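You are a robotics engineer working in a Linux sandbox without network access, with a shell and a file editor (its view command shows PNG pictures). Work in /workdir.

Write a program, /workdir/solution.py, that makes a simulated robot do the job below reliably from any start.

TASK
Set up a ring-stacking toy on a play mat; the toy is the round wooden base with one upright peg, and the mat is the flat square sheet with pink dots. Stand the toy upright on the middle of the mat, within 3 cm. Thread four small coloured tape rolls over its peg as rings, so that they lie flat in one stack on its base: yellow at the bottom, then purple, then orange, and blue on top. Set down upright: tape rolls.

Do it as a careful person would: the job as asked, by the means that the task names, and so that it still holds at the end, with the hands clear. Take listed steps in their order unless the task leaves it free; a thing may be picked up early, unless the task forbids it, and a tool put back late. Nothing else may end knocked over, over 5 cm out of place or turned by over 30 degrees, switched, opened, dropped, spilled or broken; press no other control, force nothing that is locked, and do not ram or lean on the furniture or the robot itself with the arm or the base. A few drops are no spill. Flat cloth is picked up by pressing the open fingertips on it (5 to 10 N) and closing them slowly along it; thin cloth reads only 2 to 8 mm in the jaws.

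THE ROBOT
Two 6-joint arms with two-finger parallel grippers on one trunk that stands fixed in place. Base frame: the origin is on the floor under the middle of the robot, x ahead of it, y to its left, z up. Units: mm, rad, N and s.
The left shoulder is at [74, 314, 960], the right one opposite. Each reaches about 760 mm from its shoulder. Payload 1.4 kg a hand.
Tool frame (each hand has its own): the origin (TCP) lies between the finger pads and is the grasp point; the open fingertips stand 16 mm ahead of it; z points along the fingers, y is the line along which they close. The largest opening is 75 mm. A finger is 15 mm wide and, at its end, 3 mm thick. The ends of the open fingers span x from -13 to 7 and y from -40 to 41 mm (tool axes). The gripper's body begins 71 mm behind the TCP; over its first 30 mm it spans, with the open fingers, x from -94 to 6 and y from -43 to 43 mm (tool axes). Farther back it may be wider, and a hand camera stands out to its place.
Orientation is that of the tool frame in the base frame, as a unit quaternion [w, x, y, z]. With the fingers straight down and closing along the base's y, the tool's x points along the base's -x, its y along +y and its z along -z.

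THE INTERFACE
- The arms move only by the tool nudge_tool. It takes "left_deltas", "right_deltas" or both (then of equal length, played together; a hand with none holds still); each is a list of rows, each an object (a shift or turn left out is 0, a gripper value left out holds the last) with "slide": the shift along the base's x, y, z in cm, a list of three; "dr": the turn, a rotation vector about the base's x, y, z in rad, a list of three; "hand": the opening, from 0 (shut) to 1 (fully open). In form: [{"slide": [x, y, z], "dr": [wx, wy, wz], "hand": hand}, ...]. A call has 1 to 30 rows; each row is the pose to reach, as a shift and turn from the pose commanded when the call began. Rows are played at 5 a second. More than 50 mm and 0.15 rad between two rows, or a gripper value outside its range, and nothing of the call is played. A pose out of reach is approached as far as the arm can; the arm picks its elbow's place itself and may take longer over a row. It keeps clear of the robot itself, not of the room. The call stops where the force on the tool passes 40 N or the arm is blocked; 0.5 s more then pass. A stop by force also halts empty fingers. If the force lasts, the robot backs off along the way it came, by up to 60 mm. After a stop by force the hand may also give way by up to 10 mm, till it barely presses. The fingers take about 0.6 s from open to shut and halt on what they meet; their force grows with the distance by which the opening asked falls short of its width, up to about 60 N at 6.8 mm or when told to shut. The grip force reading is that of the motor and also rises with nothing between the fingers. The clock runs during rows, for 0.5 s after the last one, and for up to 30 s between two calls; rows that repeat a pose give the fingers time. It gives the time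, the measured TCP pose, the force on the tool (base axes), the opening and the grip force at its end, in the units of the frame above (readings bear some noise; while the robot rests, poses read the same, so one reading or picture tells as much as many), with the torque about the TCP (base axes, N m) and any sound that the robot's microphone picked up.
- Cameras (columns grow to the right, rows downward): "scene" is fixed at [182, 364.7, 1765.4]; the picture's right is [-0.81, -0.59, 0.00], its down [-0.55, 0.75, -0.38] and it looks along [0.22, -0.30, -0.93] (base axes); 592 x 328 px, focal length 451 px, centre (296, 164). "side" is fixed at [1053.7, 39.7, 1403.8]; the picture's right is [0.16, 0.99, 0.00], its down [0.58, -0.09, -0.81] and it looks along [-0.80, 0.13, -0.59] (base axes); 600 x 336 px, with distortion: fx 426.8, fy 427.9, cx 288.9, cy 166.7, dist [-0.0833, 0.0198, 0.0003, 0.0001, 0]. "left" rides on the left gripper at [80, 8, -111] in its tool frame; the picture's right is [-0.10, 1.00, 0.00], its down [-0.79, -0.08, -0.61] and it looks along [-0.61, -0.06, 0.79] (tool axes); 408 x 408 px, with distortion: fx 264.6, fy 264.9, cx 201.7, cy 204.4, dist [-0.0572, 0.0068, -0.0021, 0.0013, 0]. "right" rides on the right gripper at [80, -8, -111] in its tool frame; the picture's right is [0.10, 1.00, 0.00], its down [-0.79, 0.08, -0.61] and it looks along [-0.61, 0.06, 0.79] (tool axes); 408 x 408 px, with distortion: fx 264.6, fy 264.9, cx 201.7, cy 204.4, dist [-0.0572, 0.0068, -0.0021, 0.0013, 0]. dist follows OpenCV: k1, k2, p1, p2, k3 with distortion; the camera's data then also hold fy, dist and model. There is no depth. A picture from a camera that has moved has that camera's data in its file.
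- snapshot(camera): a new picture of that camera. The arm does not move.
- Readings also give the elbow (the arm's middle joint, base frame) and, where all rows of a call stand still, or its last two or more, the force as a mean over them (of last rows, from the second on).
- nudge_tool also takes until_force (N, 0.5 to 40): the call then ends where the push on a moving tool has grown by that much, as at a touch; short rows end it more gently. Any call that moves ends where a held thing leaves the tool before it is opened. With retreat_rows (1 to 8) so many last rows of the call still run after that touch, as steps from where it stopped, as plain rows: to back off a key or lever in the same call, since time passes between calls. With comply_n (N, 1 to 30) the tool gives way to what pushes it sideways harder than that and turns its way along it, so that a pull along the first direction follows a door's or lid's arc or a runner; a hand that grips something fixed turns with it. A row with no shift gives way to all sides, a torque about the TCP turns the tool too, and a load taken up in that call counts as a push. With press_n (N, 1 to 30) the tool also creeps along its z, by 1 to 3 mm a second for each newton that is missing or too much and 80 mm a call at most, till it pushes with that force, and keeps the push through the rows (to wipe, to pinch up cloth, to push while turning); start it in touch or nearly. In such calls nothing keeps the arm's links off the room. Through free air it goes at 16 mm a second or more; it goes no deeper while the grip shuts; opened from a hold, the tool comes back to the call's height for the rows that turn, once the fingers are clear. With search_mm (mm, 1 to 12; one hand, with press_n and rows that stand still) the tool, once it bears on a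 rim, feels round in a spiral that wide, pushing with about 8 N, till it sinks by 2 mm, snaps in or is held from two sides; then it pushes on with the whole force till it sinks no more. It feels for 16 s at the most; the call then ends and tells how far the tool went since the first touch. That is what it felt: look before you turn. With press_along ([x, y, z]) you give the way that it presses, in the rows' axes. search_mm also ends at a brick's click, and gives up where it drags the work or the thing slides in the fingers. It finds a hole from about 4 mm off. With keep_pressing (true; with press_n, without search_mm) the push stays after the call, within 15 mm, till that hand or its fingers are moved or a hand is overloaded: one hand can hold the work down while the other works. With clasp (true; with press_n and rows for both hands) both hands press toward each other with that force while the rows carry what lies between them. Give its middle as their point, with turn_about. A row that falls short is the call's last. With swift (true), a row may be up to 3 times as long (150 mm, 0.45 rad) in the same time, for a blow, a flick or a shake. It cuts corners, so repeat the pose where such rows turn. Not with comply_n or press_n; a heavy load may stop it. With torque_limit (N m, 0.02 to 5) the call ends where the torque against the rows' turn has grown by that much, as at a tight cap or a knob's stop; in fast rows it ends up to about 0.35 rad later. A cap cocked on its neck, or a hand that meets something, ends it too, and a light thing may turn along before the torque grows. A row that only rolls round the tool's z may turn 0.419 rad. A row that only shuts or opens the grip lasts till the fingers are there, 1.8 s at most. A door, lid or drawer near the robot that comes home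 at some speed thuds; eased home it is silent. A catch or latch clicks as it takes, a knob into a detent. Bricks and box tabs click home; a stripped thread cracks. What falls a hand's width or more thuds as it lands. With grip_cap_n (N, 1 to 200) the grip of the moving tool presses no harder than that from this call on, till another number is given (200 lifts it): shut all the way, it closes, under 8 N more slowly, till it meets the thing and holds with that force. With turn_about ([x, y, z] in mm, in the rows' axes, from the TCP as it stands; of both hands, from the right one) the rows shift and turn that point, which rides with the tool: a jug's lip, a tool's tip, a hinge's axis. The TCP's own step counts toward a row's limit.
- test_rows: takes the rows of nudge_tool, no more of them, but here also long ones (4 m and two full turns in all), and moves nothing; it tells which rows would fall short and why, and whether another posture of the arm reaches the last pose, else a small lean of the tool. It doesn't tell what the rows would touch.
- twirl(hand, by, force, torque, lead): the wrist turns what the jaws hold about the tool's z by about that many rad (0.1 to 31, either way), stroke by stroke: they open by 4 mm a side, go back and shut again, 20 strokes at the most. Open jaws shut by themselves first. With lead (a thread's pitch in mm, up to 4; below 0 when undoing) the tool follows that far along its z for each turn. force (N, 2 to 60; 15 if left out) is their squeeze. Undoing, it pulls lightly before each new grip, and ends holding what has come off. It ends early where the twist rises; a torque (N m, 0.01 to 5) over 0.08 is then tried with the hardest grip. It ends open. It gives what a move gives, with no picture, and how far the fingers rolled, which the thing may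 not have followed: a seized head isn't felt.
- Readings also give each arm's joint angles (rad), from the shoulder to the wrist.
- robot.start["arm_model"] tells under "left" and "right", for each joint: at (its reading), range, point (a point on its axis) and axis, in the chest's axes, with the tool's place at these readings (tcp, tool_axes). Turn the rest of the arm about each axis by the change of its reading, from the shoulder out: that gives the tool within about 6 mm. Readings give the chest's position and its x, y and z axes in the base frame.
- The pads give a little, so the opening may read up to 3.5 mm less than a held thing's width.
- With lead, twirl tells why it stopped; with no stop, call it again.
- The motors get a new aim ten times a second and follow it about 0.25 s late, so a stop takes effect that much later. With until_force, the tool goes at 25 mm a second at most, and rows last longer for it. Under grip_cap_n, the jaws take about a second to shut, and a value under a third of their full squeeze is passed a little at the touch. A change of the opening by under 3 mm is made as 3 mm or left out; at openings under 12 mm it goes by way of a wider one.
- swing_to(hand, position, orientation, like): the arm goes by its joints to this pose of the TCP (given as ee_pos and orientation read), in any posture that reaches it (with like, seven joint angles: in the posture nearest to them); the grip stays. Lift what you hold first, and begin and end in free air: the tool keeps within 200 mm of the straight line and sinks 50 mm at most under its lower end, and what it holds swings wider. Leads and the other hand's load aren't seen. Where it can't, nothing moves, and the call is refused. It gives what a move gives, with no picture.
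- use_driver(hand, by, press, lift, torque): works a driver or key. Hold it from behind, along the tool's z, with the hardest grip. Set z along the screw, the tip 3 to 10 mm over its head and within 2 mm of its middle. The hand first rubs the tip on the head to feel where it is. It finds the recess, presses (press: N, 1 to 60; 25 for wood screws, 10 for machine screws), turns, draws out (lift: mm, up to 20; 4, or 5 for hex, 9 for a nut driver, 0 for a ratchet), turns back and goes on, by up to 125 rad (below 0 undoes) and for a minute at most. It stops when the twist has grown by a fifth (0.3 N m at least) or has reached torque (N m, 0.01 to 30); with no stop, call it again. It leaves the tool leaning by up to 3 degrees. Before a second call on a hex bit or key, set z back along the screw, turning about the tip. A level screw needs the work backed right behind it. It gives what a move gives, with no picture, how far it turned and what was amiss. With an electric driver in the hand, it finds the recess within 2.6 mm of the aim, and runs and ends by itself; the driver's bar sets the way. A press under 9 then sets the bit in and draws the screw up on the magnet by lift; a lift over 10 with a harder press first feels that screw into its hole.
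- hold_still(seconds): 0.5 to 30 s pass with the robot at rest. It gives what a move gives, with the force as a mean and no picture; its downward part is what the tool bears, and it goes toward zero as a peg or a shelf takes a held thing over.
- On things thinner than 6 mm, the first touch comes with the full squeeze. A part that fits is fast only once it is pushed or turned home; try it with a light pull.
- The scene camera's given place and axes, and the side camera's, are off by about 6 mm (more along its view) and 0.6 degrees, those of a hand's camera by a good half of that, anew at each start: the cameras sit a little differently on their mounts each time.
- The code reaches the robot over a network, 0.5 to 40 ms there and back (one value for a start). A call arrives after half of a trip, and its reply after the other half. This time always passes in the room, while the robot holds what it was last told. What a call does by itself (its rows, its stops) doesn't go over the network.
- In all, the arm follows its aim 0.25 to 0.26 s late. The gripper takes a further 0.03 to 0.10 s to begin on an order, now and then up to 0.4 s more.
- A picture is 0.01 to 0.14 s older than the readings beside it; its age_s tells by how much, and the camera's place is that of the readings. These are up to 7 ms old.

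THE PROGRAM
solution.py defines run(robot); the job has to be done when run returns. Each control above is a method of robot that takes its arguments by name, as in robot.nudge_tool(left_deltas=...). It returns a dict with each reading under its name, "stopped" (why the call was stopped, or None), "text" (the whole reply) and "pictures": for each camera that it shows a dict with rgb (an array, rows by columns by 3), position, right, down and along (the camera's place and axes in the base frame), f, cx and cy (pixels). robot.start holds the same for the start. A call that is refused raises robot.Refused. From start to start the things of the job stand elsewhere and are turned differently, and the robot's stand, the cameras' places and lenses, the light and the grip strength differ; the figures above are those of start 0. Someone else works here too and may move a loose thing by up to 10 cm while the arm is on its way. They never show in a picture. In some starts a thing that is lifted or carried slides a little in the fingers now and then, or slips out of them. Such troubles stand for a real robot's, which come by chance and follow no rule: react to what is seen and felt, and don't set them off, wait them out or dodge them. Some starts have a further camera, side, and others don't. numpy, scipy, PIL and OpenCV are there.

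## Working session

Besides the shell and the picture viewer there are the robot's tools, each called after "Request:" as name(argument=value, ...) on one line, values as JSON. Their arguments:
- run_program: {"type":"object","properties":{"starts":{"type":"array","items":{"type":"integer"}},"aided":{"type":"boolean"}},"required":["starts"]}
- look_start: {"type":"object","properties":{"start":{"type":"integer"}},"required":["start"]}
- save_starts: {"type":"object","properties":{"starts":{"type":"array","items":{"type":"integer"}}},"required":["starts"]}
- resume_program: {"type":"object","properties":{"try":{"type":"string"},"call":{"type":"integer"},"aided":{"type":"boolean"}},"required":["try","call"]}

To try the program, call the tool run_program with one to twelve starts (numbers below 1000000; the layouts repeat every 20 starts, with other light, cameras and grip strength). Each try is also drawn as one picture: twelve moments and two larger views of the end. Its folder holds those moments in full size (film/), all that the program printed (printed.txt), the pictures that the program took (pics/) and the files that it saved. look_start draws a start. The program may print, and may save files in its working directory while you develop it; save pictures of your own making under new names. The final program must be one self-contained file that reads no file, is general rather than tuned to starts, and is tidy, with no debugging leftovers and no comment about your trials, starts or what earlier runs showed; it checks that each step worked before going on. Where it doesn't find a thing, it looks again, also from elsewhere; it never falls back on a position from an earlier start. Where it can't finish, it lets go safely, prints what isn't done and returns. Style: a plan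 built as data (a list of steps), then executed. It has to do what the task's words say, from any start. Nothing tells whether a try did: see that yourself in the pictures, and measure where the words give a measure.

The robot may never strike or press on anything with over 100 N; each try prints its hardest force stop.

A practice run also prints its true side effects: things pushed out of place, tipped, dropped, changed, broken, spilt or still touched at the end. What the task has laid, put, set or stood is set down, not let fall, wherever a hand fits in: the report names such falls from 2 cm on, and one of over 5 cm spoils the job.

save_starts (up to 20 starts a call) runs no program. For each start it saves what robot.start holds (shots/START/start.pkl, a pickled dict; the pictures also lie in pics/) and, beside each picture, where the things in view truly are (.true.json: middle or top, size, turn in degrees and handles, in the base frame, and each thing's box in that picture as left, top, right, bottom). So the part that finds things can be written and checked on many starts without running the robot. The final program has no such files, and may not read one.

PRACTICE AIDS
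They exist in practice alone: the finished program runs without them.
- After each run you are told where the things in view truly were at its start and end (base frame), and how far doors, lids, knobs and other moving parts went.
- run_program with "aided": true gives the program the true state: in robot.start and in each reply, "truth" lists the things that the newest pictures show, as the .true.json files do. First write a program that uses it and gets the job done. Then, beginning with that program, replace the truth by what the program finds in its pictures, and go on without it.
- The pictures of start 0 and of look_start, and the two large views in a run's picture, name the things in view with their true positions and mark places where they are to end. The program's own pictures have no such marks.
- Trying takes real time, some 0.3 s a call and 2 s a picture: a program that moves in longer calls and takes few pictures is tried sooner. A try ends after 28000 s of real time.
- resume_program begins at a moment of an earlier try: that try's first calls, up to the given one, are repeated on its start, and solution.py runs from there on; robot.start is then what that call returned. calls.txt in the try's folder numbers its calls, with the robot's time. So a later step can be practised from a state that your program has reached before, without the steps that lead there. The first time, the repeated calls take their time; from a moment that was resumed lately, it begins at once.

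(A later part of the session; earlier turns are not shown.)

```bash
cd /workdir; cat > lay.py <<'E'
import json,pickle,numpy as np,cv2
for s in range(20):
    t=json.load(open(f'shots/{s}/pics/000_scene.true.json'))['things']
    d=pickle.load(open(f'shots/{s}/start.pkl','rb'))
    print('==',s, list(d['pictures']), d['left_ee_pos'], d['right_ee_pos'], d['chest position'], d['pictures']['scene']['position'], d['pictures']['scene']['f'],d['pictures']['scene']['rgb'].shape, d['pictures']['left']['f'], d['pictures']['left']['rgb'].shape)
    for o in t:
        if 'peg of' in o['name']: continue
        print('   ',o['name'],o.get('centre'),o.get('size'),o.get('tilt'),o.get('foot_top_z'),o.get('box'), o.get('corners',''))
E
python3 lay.py
```

```text
== 0 ['scene', 'right', 'left', 'side'] [215.4, 508.0, 1009.2] [266.0, -64.2, 1010.7] [0.0, -0.0, 960.1] [ 182.   364.7 1765.4] 450.6 (328, 592, 3) 264.6 (408, 408, 3)
    tape roll stand [508.0, 368.0, 802.0] [80.0, 80.0, 104.0] 0 [750.0, 854.0] [154, 240, 192, 277] 
    dotted paper sheet [455.0, 50.0, 750.0] None None None [235, 127, 321, 207] [[536.0, -21.0, 750.0], [526.0, 131.0, 750.0], [374.0, 120.0, 750.0], [384.0, -31.0, 750.0]]
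    washi tape roll [402.0, 298.0, 757.0] [44.0, 44.0, 15.0] 0 [750.0, 765.0] [220, 251, 241, 272] 
    washi tape roll [360.0, -70.0, 757.0] [44.0, 44.0, 15.0] 0 [750.0, 765.0] [330, 140, 349, 159] 
    washi tape roll [443.0, -154.0, 757.0] [44.0, 44.0, 15.0] 0 [750.0, 765.0] [322, 98, 339, 116] 
    washi tape roll [500.0, -60.0, 757.0] [44.0, 44.0, 15.0] 0 [750.0, 765.0] [282, 113, 300, 131] 
    journal pen [612.0, -129.0, 756.0] [10.0, 10.0, 128.0] 89 [748.0, 763.0] [257, 69, 282, 100] 
    pen cap [616.0, -186.0, 756.0] [13.0, 13.0, 33.0] 89 [747.0, 765.0] [279, 60, 288, 70] 
== 1 ['scene', 'right', 'left', 'side'] [252.0, 475.5, 1008.4] [307.9, -131.2, 1010.4] [-0.1, 0.1, 959.9] [ 247.2  584.1 2047.8] 450.6 (328, 592, 3) 264.6 (408, 408, 3)
    tape roll stand [597.0, 181.0, 802.0] [80.0, 80.0, 104.0] 0 [750.0, 854.0] [190, 198, 217, 225] 
    dotted paper sheet [428.0, -3.0, 750.0] None None None [239, 139, 305, 200] [[435.0, -111.0, 750.0], [535.0, 4.0, 750.0], [420.0, 104.0, 750.0], [321.0, -11.0, 750.0]]
    washi tape roll [514.0, 248.0, 757.0] [44.0, 44.0, 15.0] 0 [750.0, 765.0] [216, 230, 232, 246] 
    washi tape roll [310.0, -71.0, 757.0] [44.0, 44.0, 15.0] 0 [750.0, 765.0] [305, 148, 319, 162] 
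    washi tape roll [277.0, -216.0, 757.0] [44.0, 44.0, 15.0] 0 [750.0, 765.0] [323, 112, 337, 126] 
    washi tape roll [475.0, -124.0, 757.0] [44.0, 44.0, 15.0] 0 [750.0, 765.0] [259, 125, 272, 139] 
    journal pen [412.0, -241.0, 756.0] [10.0, 10.0, 128.0] 89 [748.0, 763.0] [276, 102, 300, 117] 
    pen cap [375.0, -284.0, 756.0] [13.0, 13.0, 33.0] 89 [747.0, 765.0] None 
    album ring [394.0, -349.0, 752.0] [31.0, 57.0, 6.0] 0 [749.0, 755.0] None 
    tweezer leg [537.0, -207.0, 754.0] None None None [248, 91, 258, 121] 
    tweezers [538.0, -216.0, 750.0] [118.0, 14.0, 1.0] 0 [750.0, 751.0] None 
    album ring half [374.0, -371.0, 752.0] None None None None 
    leaf-shaped ink pad lid [516.0, -300.0, 763.0] [52.0, 36.0, 9.0] 0 [758.0, 767.0] [258, 81, 273, 90] 
    leaf-shaped ink pad [516.0, -300.0, 757.0] [52.0, 35.0, 14.0] 0 [750.0, 763.0] [258, 82, 273, 92] 
    brayer drum [608.0, -64.0, 763.0] None None None [213, 131, 229, 148] 
== 2 ['scene', 'right', 'left', 'side'] [247.0, 481.6, 1008.7] [263.5, -65.3, 1010.8] [0.0, -0.0, 960.1] [ 277.9 -136.5 1818.4] 388.4 (328, 592, 3) 264.6 (408, 408, 3)
    tape roll stand [520.0, 324.0, 802.0] [80.0, 80.0, 104.0] 0 [750.0, 854.0] [265, 96, 292, 127] 
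    dotted paper sheet [505.0, 50.0, 750.0] None None None [291, 154, 365, 226] [[586.0, -21.0, 750.0], [576.0, 131.0, 750.0], [424.0, 120.0, 750.0], [434.0, -31.0, 750.0]]
    washi tape roll [490.0, 164.0, 757.0] [44.0, 44.0, 15.0] 0 [750.0, 765.0] [293, 152, 308, 168] 
    washi tape roll [455.0, -153.0, 757.0] [44.0, 44.0, 15.0] 0 [750.0, 765.0] [349, 250, 367, 268] 
    washi tape roll [530.0, -287.0, 757.0] [44.0, 44.0, 15.0] 0 [750.0, 765.0] [403, 277, 421, 294] 
    washi tape roll [565.0, -92.0, 757.0] [44.0, 44.0, 15.0] 0 [750.0, 765.0] [368, 209, 385, 225] 
== 3 ['scene', 'right', 'left', 'side'] [250.5, 478.8, 1009.2] [263.6, -74.5, 1010.0] [0.1, 0.1, 959.9] [ 363.3   -6.4 1846.9] 301.3 (328, 592, 3) 264.6 (408, 408, 3)
    tape roll stand [406.0, 288.0, 802.0] [80.0, 80.0, 104.0] 0 [750.0, 854.0] [319, 118, 341, 140] 
    dotted paper sheet [405.0, 50.0, 750.0] None None None [285, 165, 334, 216] [[486.0, -21.0, 750.0], [476.0, 131.0, 750.0], [324.0, 120.0, 750.0], [334.0, -31.0, 750.0]]
    washi tape roll [348.0, 169.0, 757.0] [44.0, 44.0, 15.0] 0 [750.0, 765.0] [298, 148, 310, 160] 
    washi tape roll [392.0, -177.0, 757.0] [44.0, 44.0, 15.0] 0 [750.0, 765.0] [277, 243, 290, 257] 
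    washi tape roll [432.0, -286.0, 757.0] [44.0, 44.0, 15.0] 0 [750.0, 765.0] [277, 277, 290, 291] 
    washi tape roll [464.0, -115.0, 757.0] [44.0, 44.0, 15.0] 0 [750.0, 765.0] [302, 233, 315, 247] 
    journal pen [562.0, -129.0, 756.0] [10.0, 10.0, 128.0] 89 [748.0, 763.0] [330, 235, 339, 265] 
    pen cap [566.0, -186.0, 756.0] [13.0, 13.0, 33.0] 89 [747.0, 765.0] [327, 264, 332, 274] 
    tweezer leg [626.0, -17.0, 754.0] None None None [354, 215, 370, 245] 
    tweezers [634.0, -22.0, 750.0] [118.0, 14.0, 1.0] 0 [750.0, 751.0] None 
    brayer drum [575.0, 135.0, 763.0] None None None [352, 178, 369, 189] 
== 4 ['scene', 'right', 'left', 'side'] [234.4, 497.9, 1009.5] [264.6, -62.5, 1011.2] [0.1, -0.1, 960.0] [ 630.7  272.7 1776.2] 429.9 (328, 592, 3) 264.6 (408, 408, 3)
    tape roll stand [514.0, 295.0, 802.0] [80.0, 80.0, 104.0] 0 [750.0, 854.0] [323, 276, 358, 313] 
    dotted paper sheet [505.0, 50.0, 750.0] None None None [225, 178, 312, 263] [[586.0, -21.0, 750.0], [576.0, 131.0, 750.0], [424.0, 120.0, 750.0], [434.0, -31.0, 750.0]]
    washi tape roll [413.0, 269.0, 757.0] [44.0, 44.0, 15.0] 0 [750.0, 765.0] [351, 245, 371, 264] 
    washi tape roll [391.0, -39.0, 757.0] [44.0, 44.0, 15.0] 0 [750.0, 765.0] [267, 154, 284, 173] 
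    washi tape roll [502.0, -182.0, 757.0] [44.0, 44.0, 15.0] 0 [750.0, 765.0] [196, 147, 215, 165] 
    washi tape roll [607.0, -93.0, 757.0] [44.0, 44.0, 15.0] 0 [750.0, 765.0] [188, 199, 207, 218] 
== 5 ['scene', 'right', 'left', 'side'] [287.3, 271.6, 1010.3] [272.1, -24.2, 1010.8] [-0.2, -0.0, 960.0] [ 500.1  -50.  1795.5] 301.1 (328, 592, 3) 264.6 (408, 408, 3)
    tape roll stand [424.0, 392.0, 802.0] [80.0, 80.0, 104.0] 0 [750.0, 854.0] [324, 105, 346, 128] 
    dotted paper sheet [455.0, 100.0, 750.0] None None None [275, 163, 332, 219] [[536.0, 29.0, 750.0], [526.0, 181.0, 750.0], [374.0, 171.0, 750.0], [384.0, 19.0, 750.0]]
    washi tape roll [374.0, 283.0, 757.0] [44.0, 44.0, 15.0] 0 [750.0, 765.0] [303, 129, 315, 142] 
    washi tape roll [369.0, -65.0, 757.0] [44.0, 44.0, 15.0] 0 [750.0, 765.0] [252, 213, 265, 227] 
    washi tape roll [474.0, -234.0, 757.0] [44.0, 44.0, 15.0] 0 [750.0, 765.0] [253, 274, 267, 290] 
    washi tape roll [558.0, -44.0, 757.0] [44.0, 44.0, 15.0] 0 [750.0, 765.0] [304, 235, 317, 249] 
    brayer roller [625.0, 255.0, 758.0] [140.0, 67.0, 17.0] 0 [750.0, 767.0] [350, 158, 378, 197] 
    journal pen [612.0, -79.0, 756.0] [10.0, 10.0, 128.0] 89 [748.0, 763.0] [313, 241, 329, 272] 
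    brayer drum [625.0, 185.0, 763.0] None None None [350, 185, 368, 199] 
    pen cap [616.0, -136.0, 756.0] [13.0, 13.0, 33.0] 89 [747.0, 765.0] [309, 271, 316, 282] 
== 6 ['scene', 'right', 'left', 'side'] [326.8, 221.8, 1011.8] [263.4, -66.0, 1010.6] [-0.1, 0.0, 960.0] [ 643.8 -159.8 1745.4] 322.5 (328, 592, 3) 264.6 (408, 408, 3)
    tape roll stand [462.0, 321.0, 802.0] [80.0, 80.0, 104.0] 0 [750.0, 854.0] [348, 135, 372, 162] 
    dotted paper sheet [455.0, 50.0, 750.0] None None None [266, 171, 334, 236] [[536.0, -21.0, 750.0], [526.0, 131.0, 750.0], [374.0, 120.0, 750.0], [384.0, -31.0, 750.0]]
    washi tape roll [358.0, 186.0, 757.0] [44.0, 44.0, 15.0] 0 [750.0, 765.0] [303, 147, 317, 161] 
    washi tape roll [391.0, -117.0, 757.0] [44.0, 44.0, 15.0] 0 [750.0, 765.0] [239, 215, 254, 230] 
    washi tape roll [445.0, -310.0, 757.0] [44.0, 44.0, 15.0] 0 [750.0, 765.0] [198, 274, 214, 291] 
    washi tape roll [519.0, -120.0, 757.0] [44.0, 44.0, 15.0] 0 [750.0, 765.0] [266, 247, 281, 263] 
    brayer roller [625.0, 205.0, 758.0] [140.0, 67.0, 17.0] 0 [750.0, 767.0] [351, 191, 390, 230] 
    brayer drum [625.0, 135.0, 763.0] None None None [349, 213, 368, 231] 
    journal pen [612.0, -129.0, 756.0] [10.0, 10.0, 128.0] 89 [748.0, 763.0] [281, 264, 308, 294] 
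== 7 ['scene', 'right', 'left', 'side'] [260.7, 468.1, 1009.0] [261.2, -81.3, 1009.8] [0.0, 0.1, 960.1] [ 401.2 -122.1 1833.1] 425.9 (328, 592, 3) 264.6 (408, 408, 3)
    tape roll stand [559.0, 212.0, 802.0] [80.0, 80.0, 104.0] 0 [750.0, 854.0] [299, 94, 329, 125] 
    dotted paper sheet [505.0, 50.0, 750.0] None None None [277, 136, 354, 211] [[586.0, -21.0, 750.0], [576.0, 131.0, 750.0], [424.0, 120.0, 750.0], [434.0, -31.0, 750.0]]
    washi tape roll [423.0, 159.0, 757.0] [44.0, 44.0, 15.0] 0 [750.0, 765.0] [263, 135, 281, 153] 
    washi tape roll [436.0, -153.0, 757.0] [44.0, 44.0, 15.0] 0 [750.0, 765.0] [308, 249, 326, 267] 
    washi tape roll [557.0, -280.0, 757.0] [44.0, 44.0, 15.0] 0 [750.0, 765.0] [371, 282, 390, 301] 
    washi tape roll [600.0, -132.0, 757.0] [44.0, 44.0, 15.0] 0 [750.0, 765.0] [366, 219, 385, 237] 
== 8 ['scene', 'right', 'left', 'side'] [245.1, 484.9, 1008.9] [258.9, -87.4, 1011.0] [0.1, 0.1, 960.1] [ 690.7 -100.  1777. ] 405.2 (328, 592, 3) 264.6 (408, 408, 3)
    tape roll stand [539.0, 273.0, 802.0] [80.0, 80.0, 104.0] 0 [750.0, 854.0] [371, 160, 402, 190] 
    dotted paper sheet [505.0, 50.0, 750.0] None None None [267, 167, 348, 246] [[586.0, -21.0, 750.0], [576.0, 131.0, 750.0], [424.0, 121.0, 750.0], [434.0, -31.0, 750.0]]
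    washi tape roll [405.0, 231.0, 757.0] [44.0, 44.0, 15.0] 0 [750.0, 765.0] [338, 133, 355, 150] 
    washi tape roll [424.0, -127.0, 757.0] [44.0, 44.0, 15.0] 0 [750.0, 765.0] [223, 202, 241, 220] 
    washi tape roll [516.0, -262.0, 757.0] [44.0, 44.0, 15.0] 0 [750.0, 765.0] [190, 260, 209, 279] 
    washi tape roll [612.0, -65.0, 757.0] [44.0, 44.0, 15.0] 0 [750.0, 765.0] [280, 255, 298, 273] 
== 9 ['scene', 'right', 'left', 'side'] [245.6, 483.5, 1009.2] [254.3, -97.0, 1010.9] [0.2, 0.1, 959.9] [ 404.9  467.7 1773.8] 432.2 (328, 592, 3) 264.6 (408, 408, 3)
    tape roll stand [562.0, 294.0, 802.0] [80.0, 80.0, 104.0] 0 [750.0, 854.0] [211, 263, 246, 299] 
    dotted paper sheet [505.0, 50.0, 750.0] None None None [226, 155, 287, 214] [[586.0, -21.0, 750.0], [576.0, 131.0, 750.0], [424.0, 121.0, 750.0], [434.0, -31.0, 750.0]]
    washi tape roll [424.0, 174.0, 757.0] [44.0, 44.0, 15.0] 0 [750.0, 765.0] [278, 220, 297, 239] 
    washi tape roll [415.0, -83.0, 757.0] [44.0, 44.0, 15.0] 0 [750.0, 765.0] [282, 128, 298, 145] 
    washi tape roll [503.0, -188.0, 757.0] [44.0, 44.0, 15.0] 0 [750.0, 765.0] [250, 95, 266, 112] 
    washi tape roll [614.0, -171.0, 757.0] [44.0, 44.0, 15.0] 0 [750.0, 765.0] [209, 101, 226, 118] 
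== 10 ['scene', 'right', 'left', 'side'] [305.5, 298.4, 1009.4] [283.6, -426.7, 1010.2] [0.0, -0.1, 960.1] [  -3.6 -417.3 2177.2] 450.6 (328, 592, 3) 264.6 (408, 408, 3)
    tape roll stand [506.0, -56.0, 802.0] [80.0, 80.0, 104.0] 0 [750.0, 854.0] [309, 81, 332, 107] 
    dotted paper sheet [357.0, -286.0, 750.0] None None None [316, 147, 365, 182] [[365.0, -394.0, 750.0], [464.0, -279.0, 750.0], [350.0, -179.0, 750.0], [250.0, -294.0, 750.0]]
    washi tape roll [390.0, -102.0, 757.0] [44.0, 44.0, 15.0] 0 [750.0, 765.0] [301, 120, 314, 134] 
    washi tape roll [202.0, -446.0, 757.0] [44.0, 44.0, 15.0] 0 [750.0, 765.0] [340, 233, 355, 248] 
    washi tape roll [151.0, -566.0, 757.0] [44.0, 44.0, 15.0] 0 [750.0, 765.0] [359, 272, 374, 287] 
    washi tape roll [257.0, -525.0, 757.0] [44.0, 44.0, 15.0] 0 [750.0, 765.0] [371, 237, 386, 252] 
    journal pen [342.0, -524.0, 756.0] [10.0, 10.0, 128.0] 89 [748.0, 763.0] [393, 216, 399, 237] 
    pen cap [304.0, -567.0, 756.0] [13.0, 13.0, 33.0] 89 [747.0, 765.0] [396, 237, 401, 248] 
    tweezer leg [466.0, -489.0, 754.0] None None None [415, 192, 430, 202] 
    tweezers [468.0, -499.0, 750.0] [118.0, 14.0, 1.0] 0 [750.0, 751.0] None 
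    album ring [324.0, -632.0, 752.0] [31.0, 57.0, 6.0] 0 [749.0, 755.0] [410, 248, 428, 258] 
    leaf-shaped ink pad lid [445.0, -583.0, 763.0] [52.0, 36.0, 9.0] 0 [758.0, 767.0] [426, 205, 438, 220] 
    leaf-shaped ink pad [445.0, -583.0, 757.0] [52.0, 35.0, 14.0] 0 [750.0, 763.0] [425, 205, 437, 221] 
    metal charm [468.0, -562.0, 752.0] [9.0, 23.0, 5.0] 0 [750.0, 755.0] None 
    album ring half [304.0, -653.0, 752.0] None None None None 
== 11 ['scene', 'right', 'left', 'side'] [235.1, 487.3, 1009.9] [266.4, -54.5, 1010.8] [0.2, 0.0, 960.0] [ 420.8   13.8 1832.3] 292.6 (328, 592, 3) 264.6 (408, 408, 3)
    tape roll stand [441.0, 358.0, 802.0] [80.0, 80.0, 104.0] 0 [750.0, 854.0] [319, 115, 340, 136] 
    dotted paper sheet [405.0, 50.0, 750.0] None None None [272, 174, 319, 224] [[486.0, -21.0, 750.0], [476.0, 131.0, 750.0], [324.0, 120.0, 750.0], [334.0, -31.0, 750.0]]
    washi tape roll [312.0, 201.0, 757.0] [44.0, 44.0, 15.0] 0 [750.0, 765.0] [278, 146, 290, 158] 
    washi tape roll [388.0, -126.0, 757.0] [44.0, 44.0, 15.0] 0 [750.0, 765.0] [266, 237, 279, 250] 
    washi tape roll [428.0, -268.0, 757.0] [44.0, 44.0, 15.0] 0 [750.0, 765.0] [263, 280, 276, 294] 
    washi tape roll [507.0, -165.0, 757.0] [44.0, 44.0, 15.0] 0 [750.0, 765.0] [294, 259, 307, 273] 
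    journal pen [562.0, -129.0, 756.0] [10.0, 10.0, 128.0] 89 [748.0, 763.0] [314, 243, 324, 273] 
    pen cap [566.0, -186.0, 756.0] [13.0, 13.0, 33.0] 89 [747.0, 765.0] [312, 273, 317, 283] 
    brayer drum [575.0, 135.0, 763.0] None None None [337, 186, 354, 198] 
    tweezer leg [626.0, -17.0, 754.0] None None None [338, 224, 354, 253] 
    tweezers [634.0, -22.0, 750.0] [118.0, 14.0, 1.0] 0 [750.0, 751.0] None 
== 12 ['scene', 'right', 'left', 'side'] [246.9, 481.5, 1008.2] [263.1, -69.7, 1010.4] [0.0, 0.1, 960.1] [ 442.2  -17.1 1791.8] 329.6 (328, 592, 3) 264.6 (408, 408, 3)
    tape roll stand [472.0, 236.0, 802.0] [80.0, 80.0, 104.0] 0 [750.0, 854.0] [330, 155, 355, 180] 
    dotted paper sheet [455.0, 50.0, 750.0] None None None [275, 182, 340, 248] [[536.0, -21.0, 750.0], [526.0, 131.0, 750.0], [374.0, 120.0, 750.0], [384.0, -31.0, 750.0]]
    washi tape roll [343.0, 200.0, 757.0] [44.0, 44.0, 15.0] 0 [750.0, 765.0] [295, 149, 309, 163] 
    washi tape roll [363.0, -166.0, 757.0] [44.0, 44.0, 15.0] 0 [750.0, 765.0] [237, 252, 252, 268] 
    washi tape roll [443.0, -181.0, 757.0] [44.0, 44.0, 15.0] 0 [750.0, 765.0] [257, 271, 272, 287] 
    washi tape roll [486.0, -94.0, 757.0] [44.0, 44.0, 15.0] 0 [750.0, 765.0] [285, 253, 299, 269] 
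    journal pen [612.0, -129.0, 756.0] [10.0, 10.0, 128.0] 89 [748.0, 763.0] [314, 274, 333, 308] 
== 13 ['scene', 'right', 'left', 'side'] [221.0, 512.5, 1028.4] [264.0, -65.3, 1010.1] [-0.1, -0.1, 960.0] [ 387.9  323.  1812.2] 418.4 (328, 592, 3) 264.6 (408, 408, 3)
    tape roll stand [483.0, 320.0, 802.0] [80.0, 80.0, 104.0] 0 [750.0, 854.0] [236, 253, 269, 287] 
    dotted paper sheet [455.0, 100.0, 750.0] None None None [235, 152, 297, 214] [[536.0, 29.0, 750.0], [526.0, 181.0, 750.0], [374.0, 170.0, 750.0], [384.0, 19.0, 750.0]]
    washi tape roll [372.0, 330.0, 757.0] [44.0, 44.0, 15.0] 0 [750.0, 765.0] [289, 264, 307, 283] 
    washi tape roll [342.0, -23.0, 757.0] [44.0, 44.0, 15.0] 0 [750.0, 765.0] [300, 127, 316, 145] 
    washi tape roll [508.0, -160.0, 757.0] [44.0, 44.0, 15.0] 0 [750.0, 765.0] [238, 81, 255, 98] 
    washi tape roll [527.0, -72.0, 757.0] [44.0, 44.0, 15.0] 0 [750.0, 765.0] [230, 111, 247, 128] 
    journal pen [612.0, -79.0, 756.0] [10.0, 10.0, 128.0] 89 [748.0, 763.0] [205, 103, 210, 141] 
    pen cap [616.0, -136.0, 756.0] [13.0, 13.0, 33.0] 89 [747.0, 765.0] [204, 92, 209, 103] 
== 14 ['scene', 'right', 'left', 'side'] [250.2, 477.7, 1009.6] [253.6, -99.5, 1010.9] [-0.0, 0.0, 959.9] [ 655.4   61.8 1783.1] 450.6 (328, 592, 3) 264.6 (408, 408, 3)
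    tape roll stand [532.0, 249.0, 802.0] [80.0, 80.0, 104.0] 0 [750.0, 854.0] [349, 210, 384, 246] 
    dotted paper sheet [505.0, 50.0, 750.0] None None None [239, 196, 320, 278] [[586.0, -21.0, 750.0], [576.0, 131.0, 750.0], [424.0, 121.0, 750.0], [434.0, -31.0, 750.0]]
    washi tape roll [384.0, 109.0, 757.0] [44.0, 44.0, 15.0] 0 [750.0, 765.0] [283, 170, 302, 190] 
    washi tape roll [399.0, -155.0, 757.0] [44.0, 44.0, 15.0] 0 [750.0, 765.0] [173, 200, 193, 220] 
    washi tape roll [533.0, -181.0, 757.0] [44.0, 44.0, 15.0] 0 [750.0, 765.0] [170, 260, 191, 281] 
    washi tape roll [557.0, -66.0, 757.0] [44.0, 44.0, 15.0] 0 [750.0, 765.0] [223, 259, 243, 280] 
== 15 ['scene', 'right', 'left', 'side'] [261.0, 461.7, 1007.9] [296.5, -151.2, 1010.5] [0.0, 0.1, 960.0] [ 313.5  537.  2109.9] 450.6 (328, 592, 3) 264.6 (408, 408, 3)
    tape roll stand [421.0, 238.0, 802.0] [80.0, 80.0, 104.0] 0 [750.0, 854.0] [247, 224, 274, 251] 
    dotted paper sheet [455.0, 0.0, 750.0] None None None [224, 141, 275, 190] [[536.0, -71.0, 750.0], [526.0, 81.0, 750.0], [374.0, 70.0, 750.0], [384.0, -81.0, 750.0]]
    washi tape roll [337.0, 87.0, 757.0] [44.0, 44.0, 15.0] 0 [750.0, 765.0] [279, 181, 294, 196] 
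    washi tape roll [338.0, -139.0, 757.0] [44.0, 44.0, 15.0] 0 [750.0, 765.0] [277, 117, 291, 131] 
    washi tape roll [422.0, -305.0, 757.0] [44.0, 44.0, 15.0] 0 [750.0, 765.0] [252, 75, 261, 89] 
    washi tape roll [481.0, -114.0, 757.0] [44.0, 44.0, 15.0] 0 [750.0, 765.0] [234, 126, 248, 139] 
    journal pen [612.0, -179.0, 756.0] [10.0, 10.0, 128.0] 89 [748.0, 763.0] [200, 106, 204, 135] 
    pen cap [616.0, -236.0, 756.0] [13.0, 13.0, 33.0] 89 [747.0, 765.0] [199, 97, 203, 106] 
== 16 ['scene', 'right', 'left', 'side'] [282.7, 431.3, 1009.9] [292.6, -157.8, 1010.4] [-0.0, -0.1, 959.9] [ 557.1  157.2 2174.5] 450.6 (328, 592, 3) 264.6 (408, 408, 3)
    tape roll stand [439.0, 138.0, 802.0] [80.0, 80.0, 104.0] 0 [750.0, 854.0] [303, 244, 329, 270] 
    dotted paper sheet [405.0, 0.0, 750.0] None None None [255, 188, 322, 254] [[486.0, -71.0, 750.0], [476.0, 81.0, 750.0], [324.0, 70.0, 750.0], [334.0, -81.0, 750.0]]
    washi tape roll [279.0, 60.0, 757.0] [44.0, 44.0, 15.0] 0 [750.0, 765.0] [321, 194, 335, 209] 
    washi tape roll [302.0, -184.0, 757.0] [44.0, 44.0, 15.0] 0 [750.0, 765.0] None 
    washi tape roll [402.0, -341.0, 757.0] [44.0, 44.0, 15.0] 0 [750.0, 765.0] [202, 146, 216, 160] 
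    washi tape roll [438.0, -202.0, 757.0] [44.0, 44.0, 15.0] 0 [750.0, 765.0] [226, 181, 240, 195] 
    journal pen [562.0, -179.0, 756.0] [10.0, 10.0, 128.0] 89 [748.0, 763.0] [202, 214, 230, 236] 
    pen cap [566.0, -236.0, 756.0] [13.0, 13.0, 33.0] 89 [747.0, 765.0] [194, 208, 204, 217] 
    tweezer leg [626.0, -67.0, 754.0] None None None [204, 259, 242, 266] 
    tweezers [634.0, -72.0, 750.0] [118.0, 14.0, 1.0] 0 [750.0, 751.0] None 
    album ring [626.0, -268.0, 752.0] [31.0, 57.0, 6.0] 0 [749.0, 755.0] [169, 211, 184, 227] 
    tape runner [628.0, 328.0, 761.0] [72.0, 113.0, 23.0] 0 [750.0, 773.0] None 
    album ring half [627.0, -298.0, 752.0] None None None [166, 209, 180, 224] 
    brayer drum [575.0, 85.0, 763.0] None None None [265, 271, 283, 291] 
== 17 ['scene', 'right', 'left', 'side'] [208.4, 513.2, 1010.0] [394.0, -301.1, 884.7] [0.1, 0.1, 960.1] [ 266.5   26.2 1821.5] 311.0 (328, 592, 3) 264.6 (408, 408, 3)
    tape roll stand [397.0, 374.0, 802.0] [80.0, 80.0, 104.0] 0 [750.0, 854.0] [284, 83, 307, 106] 
    dotted paper sheet [455.0, 100.0, 750.0] None None None [309, 133, 367, 190] [[536.0, 29.0, 750.0], [526.0, 181.0, 750.0], [374.0, 171.0, 750.0], [384.0, 19.0, 750.0]]
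    washi tape roll [377.0, 234.0, 757.0] [44.0, 44.0, 15.0] 0 [750.0, 765.0] [297, 126, 310, 140] 
    washi tape roll [378.0, -63.0, 757.0] [44.0, 44.0, 15.0] 0 [750.0, 765.0] [327, 207, 341, 221] 
    washi tape roll [482.0, -152.0, 757.0] [44.0, 44.0, 15.0] 0 [750.0, 765.0] [365, 222, 380, 235] 
    washi tape roll [524.0, -19.0, 757.0] [44.0, 44.0, 15.0] 0 [750.0, 765.0] [363, 180, 376, 194] 
    journal card [635.0, -340.0, 750.0] [76.0, 102.0, 0.0] 0 [750.0, 750.0] [417, 250, 454, 283] 
    pen cap [616.0, -136.0, 756.0] [13.0, 13.0, 33.0] 89 [747.0, 765.0] [404, 205, 411, 215] 
    journal card [642.0, -437.0, 750.0] [76.0, 102.0, 0.0] 0 [750.0, 750.0] [440, 280, 466, 306] 
    album ring half [677.0, -197.0, 752.0] None None None None 
    journal pen [612.0, -79.0, 756.0] [10.0, 10.0, 128.0] 89 [748.0, 763.0] [390, 177, 406, 206] 
    lace strip [638.0, -525.0, 751.0] None None None [441, 315, 475, 326] [[694.0, -525.0, 750.0], [585.0, -501.0, 750.0], [582.0, -523.0, 750.0], [691.0, -547.0, 750.0]]
    square ink pad lid [735.0, -330.0, 762.0] [33.0, 33.0, 8.0] 0 [758.0, 766.0] [457, 247, 470, 260] 
    square ink pad [735.0, -330.0, 756.0] [33.0, 33.0, 13.0] 0 [750.0, 763.0] [455, 246, 468, 260] 
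    wooden stamp [740.0, -410.0, 761.0] [62.0, 30.0, 23.0] 0 [750.0, 773.0] [464, 265, 485, 287] 
== 18 ['scene', 'right', 'left', 'side'] [268.7, 453.4, 1008.3] [301.0, -140.6, 1010.4] [0.0, 0.1, 960.1] [ 402.4  341.3 1792.6] 450.6 (328, 592, 3) 264.6 (408, 408, 3)
    tape roll stand [461.0, 174.0, 802.0] [80.0, 80.0, 104.0] 0 [750.0, 854.0] [232, 264, 268, 301] 
    dotted paper sheet [405.0, 0.0, 750.0] None None None [221, 168, 299, 244] [[486.0, -71.0, 750.0], [476.0, 81.0, 750.0], [324.0, 70.0, 750.0], [334.0, -81.0, 750.0]]
    washi tape roll [308.0, 154.0, 757.0] [44.0, 44.0, 15.0] 0 [750.0, 765.0] [305, 247, 324, 268] 
    washi tape roll [300.0, -199.0, 757.0] [44.0, 44.0, 15.0] 0 [750.0, 765.0] [275, 114, 292, 132] 
    washi tape roll [408.0, -269.0, 757.0] [44.0, 44.0, 15.0] 0 [750.0, 765.0] [228, 99, 245, 117] 
    washi tape roll [464.0, -153.0, 757.0] [44.0, 44.0, 15.0] 0 [750.0, 765.0] [214, 143, 233, 161] 
    journal pen [562.0, -179.0, 756.0] [10.0, 10.0, 128.0] 89 [748.0, 763.0] [178, 136, 190, 175] 
    pen cap [566.0, -236.0, 756.0] [13.0, 13.0, 33.0] 89 [747.0, 765.0] [175, 125, 182, 137] 
    tweezer leg [626.0, -67.0, 754.0] None None None [143, 186, 181, 211] 
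    tweezers [634.0, -72.0, 750.0] [118.0, 14.0, 1.0] 0 [750.0, 751.0] None 
    brayer drum [575.0, 85.0, 763.0] None None None [180, 246, 206, 263] 
    album ring [626.0, -268.0, 752.0] [31.0, 57.0, 6.0] 0 [749.0, 755.0] [142, 119, 165, 132] 
    album ring half [627.0, -298.0, 752.0] None None None [142, 113, 164, 124] 
== 19 ['scene', 'right', 'left', 'side'] [325.1, 220.5, 1009.9] [261.0, -82.5, 1010.2] [-0.1, 0.0, 960.0] [ 597.3   -9.6 2100.9] 450.6 (328, 592, 3) 264.6 (408, 408, 3)
    tape roll stand [410.0, 320.0, 802.0] [80.0, 80.0, 104.0] 0 [750.0, 854.0] [364, 147, 391, 172] 
    dotted paper sheet [405.0, 50.0, 750.0] None None None [262, 157, 328, 223] [[486.0, -21.0, 750.0], [476.0, 131.0, 750.0], [324.0, 120.0, 750.0], [334.0, -31.0, 750.0]]
    washi tape roll [387.0, 179.0, 757.0] [44.0, 44.0, 15.0] 0 [750.0, 765.0] [325, 161, 340, 176] 
    washi tape roll [385.0, -99.0, 757.0] [44.0, 44.0, 15.0] 0 [750.0, 765.0] [239, 194, 254, 209] 
    washi tape roll [405.0, -254.0, 757.0] [44.0, 44.0, 15.0] 0 [750.0, 765.0] [192, 219, 207, 234] 
    washi tape roll [456.0, -119.0, 757.0] [44.0, 44.0, 15.0] 0 [750.0, 765.0] [240, 218, 256, 233] 
    brayer roller [575.0, 205.0, 758.0] [140.0, 67.0, 17.0] 0 [750.0, 767.0] [339, 212, 387, 243] 
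    brayer drum [575.0, 135.0, 763.0] None None None [335, 222, 350, 242] 
    journal pen [562.0, -129.0, 756.0] [10.0, 10.0, 128.0] 89 [748.0, 763.0] [244, 251, 278, 269] 
    pen cap [566.0, -186.0, 756.0] [13.0, 13.0, 33.0] 89 [747.0, 765.0] [234, 266, 245, 274] 
    tape runner [628.0, 378.0, 761.0] [72.0, 113.0, 23.0] 0 [750.0, 773.0] [412, 200, 439, 238] 
    double-sided tape roll [688.0, 228.0, 756.0] [85.0, 85.0, 12.0] 0 [750.0, 762.0] [372, 242, 402, 272] 
    washi tape strip [674.0, 126.0, 750.0] None None None [342, 259, 363, 271] [[681.0, 95.0, 750.0], [682.0, 157.0, 750.0], [667.0, 158.0, 750.0], [666.0, 96.0, 750.0]]
    tweezer leg [626.0, -17.0, 754.0] None None None [292, 252, 309, 291] 
```

```bash
cd /workdir; mkdir -p v; cat > mont.py <<'E'
import pickle,numpy as np,cv2
for g in range(5):
    ims=[]
    for s in range(4*g,4*g+4):
        d=pickle.load(open(f'shots/{s}/start.pkl','rb'))
        im=d['pictures']['scene']['rgb'][:,:,::-1]
        im=cv2.resize(im,(888,492),interpolation=cv2.INTER_CUBIC)
        cv2.putText(im,str(s),(5,25),0,0.9,(0,255,255),2)
        ims.append(im)
    cv2.imwrite(f'v/scene{g}.png',np.vstack([np.hstack(ims[:2]),np.hstack(ims[2:])]))
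E
python3 mont.py
```

```text
(no output)
```

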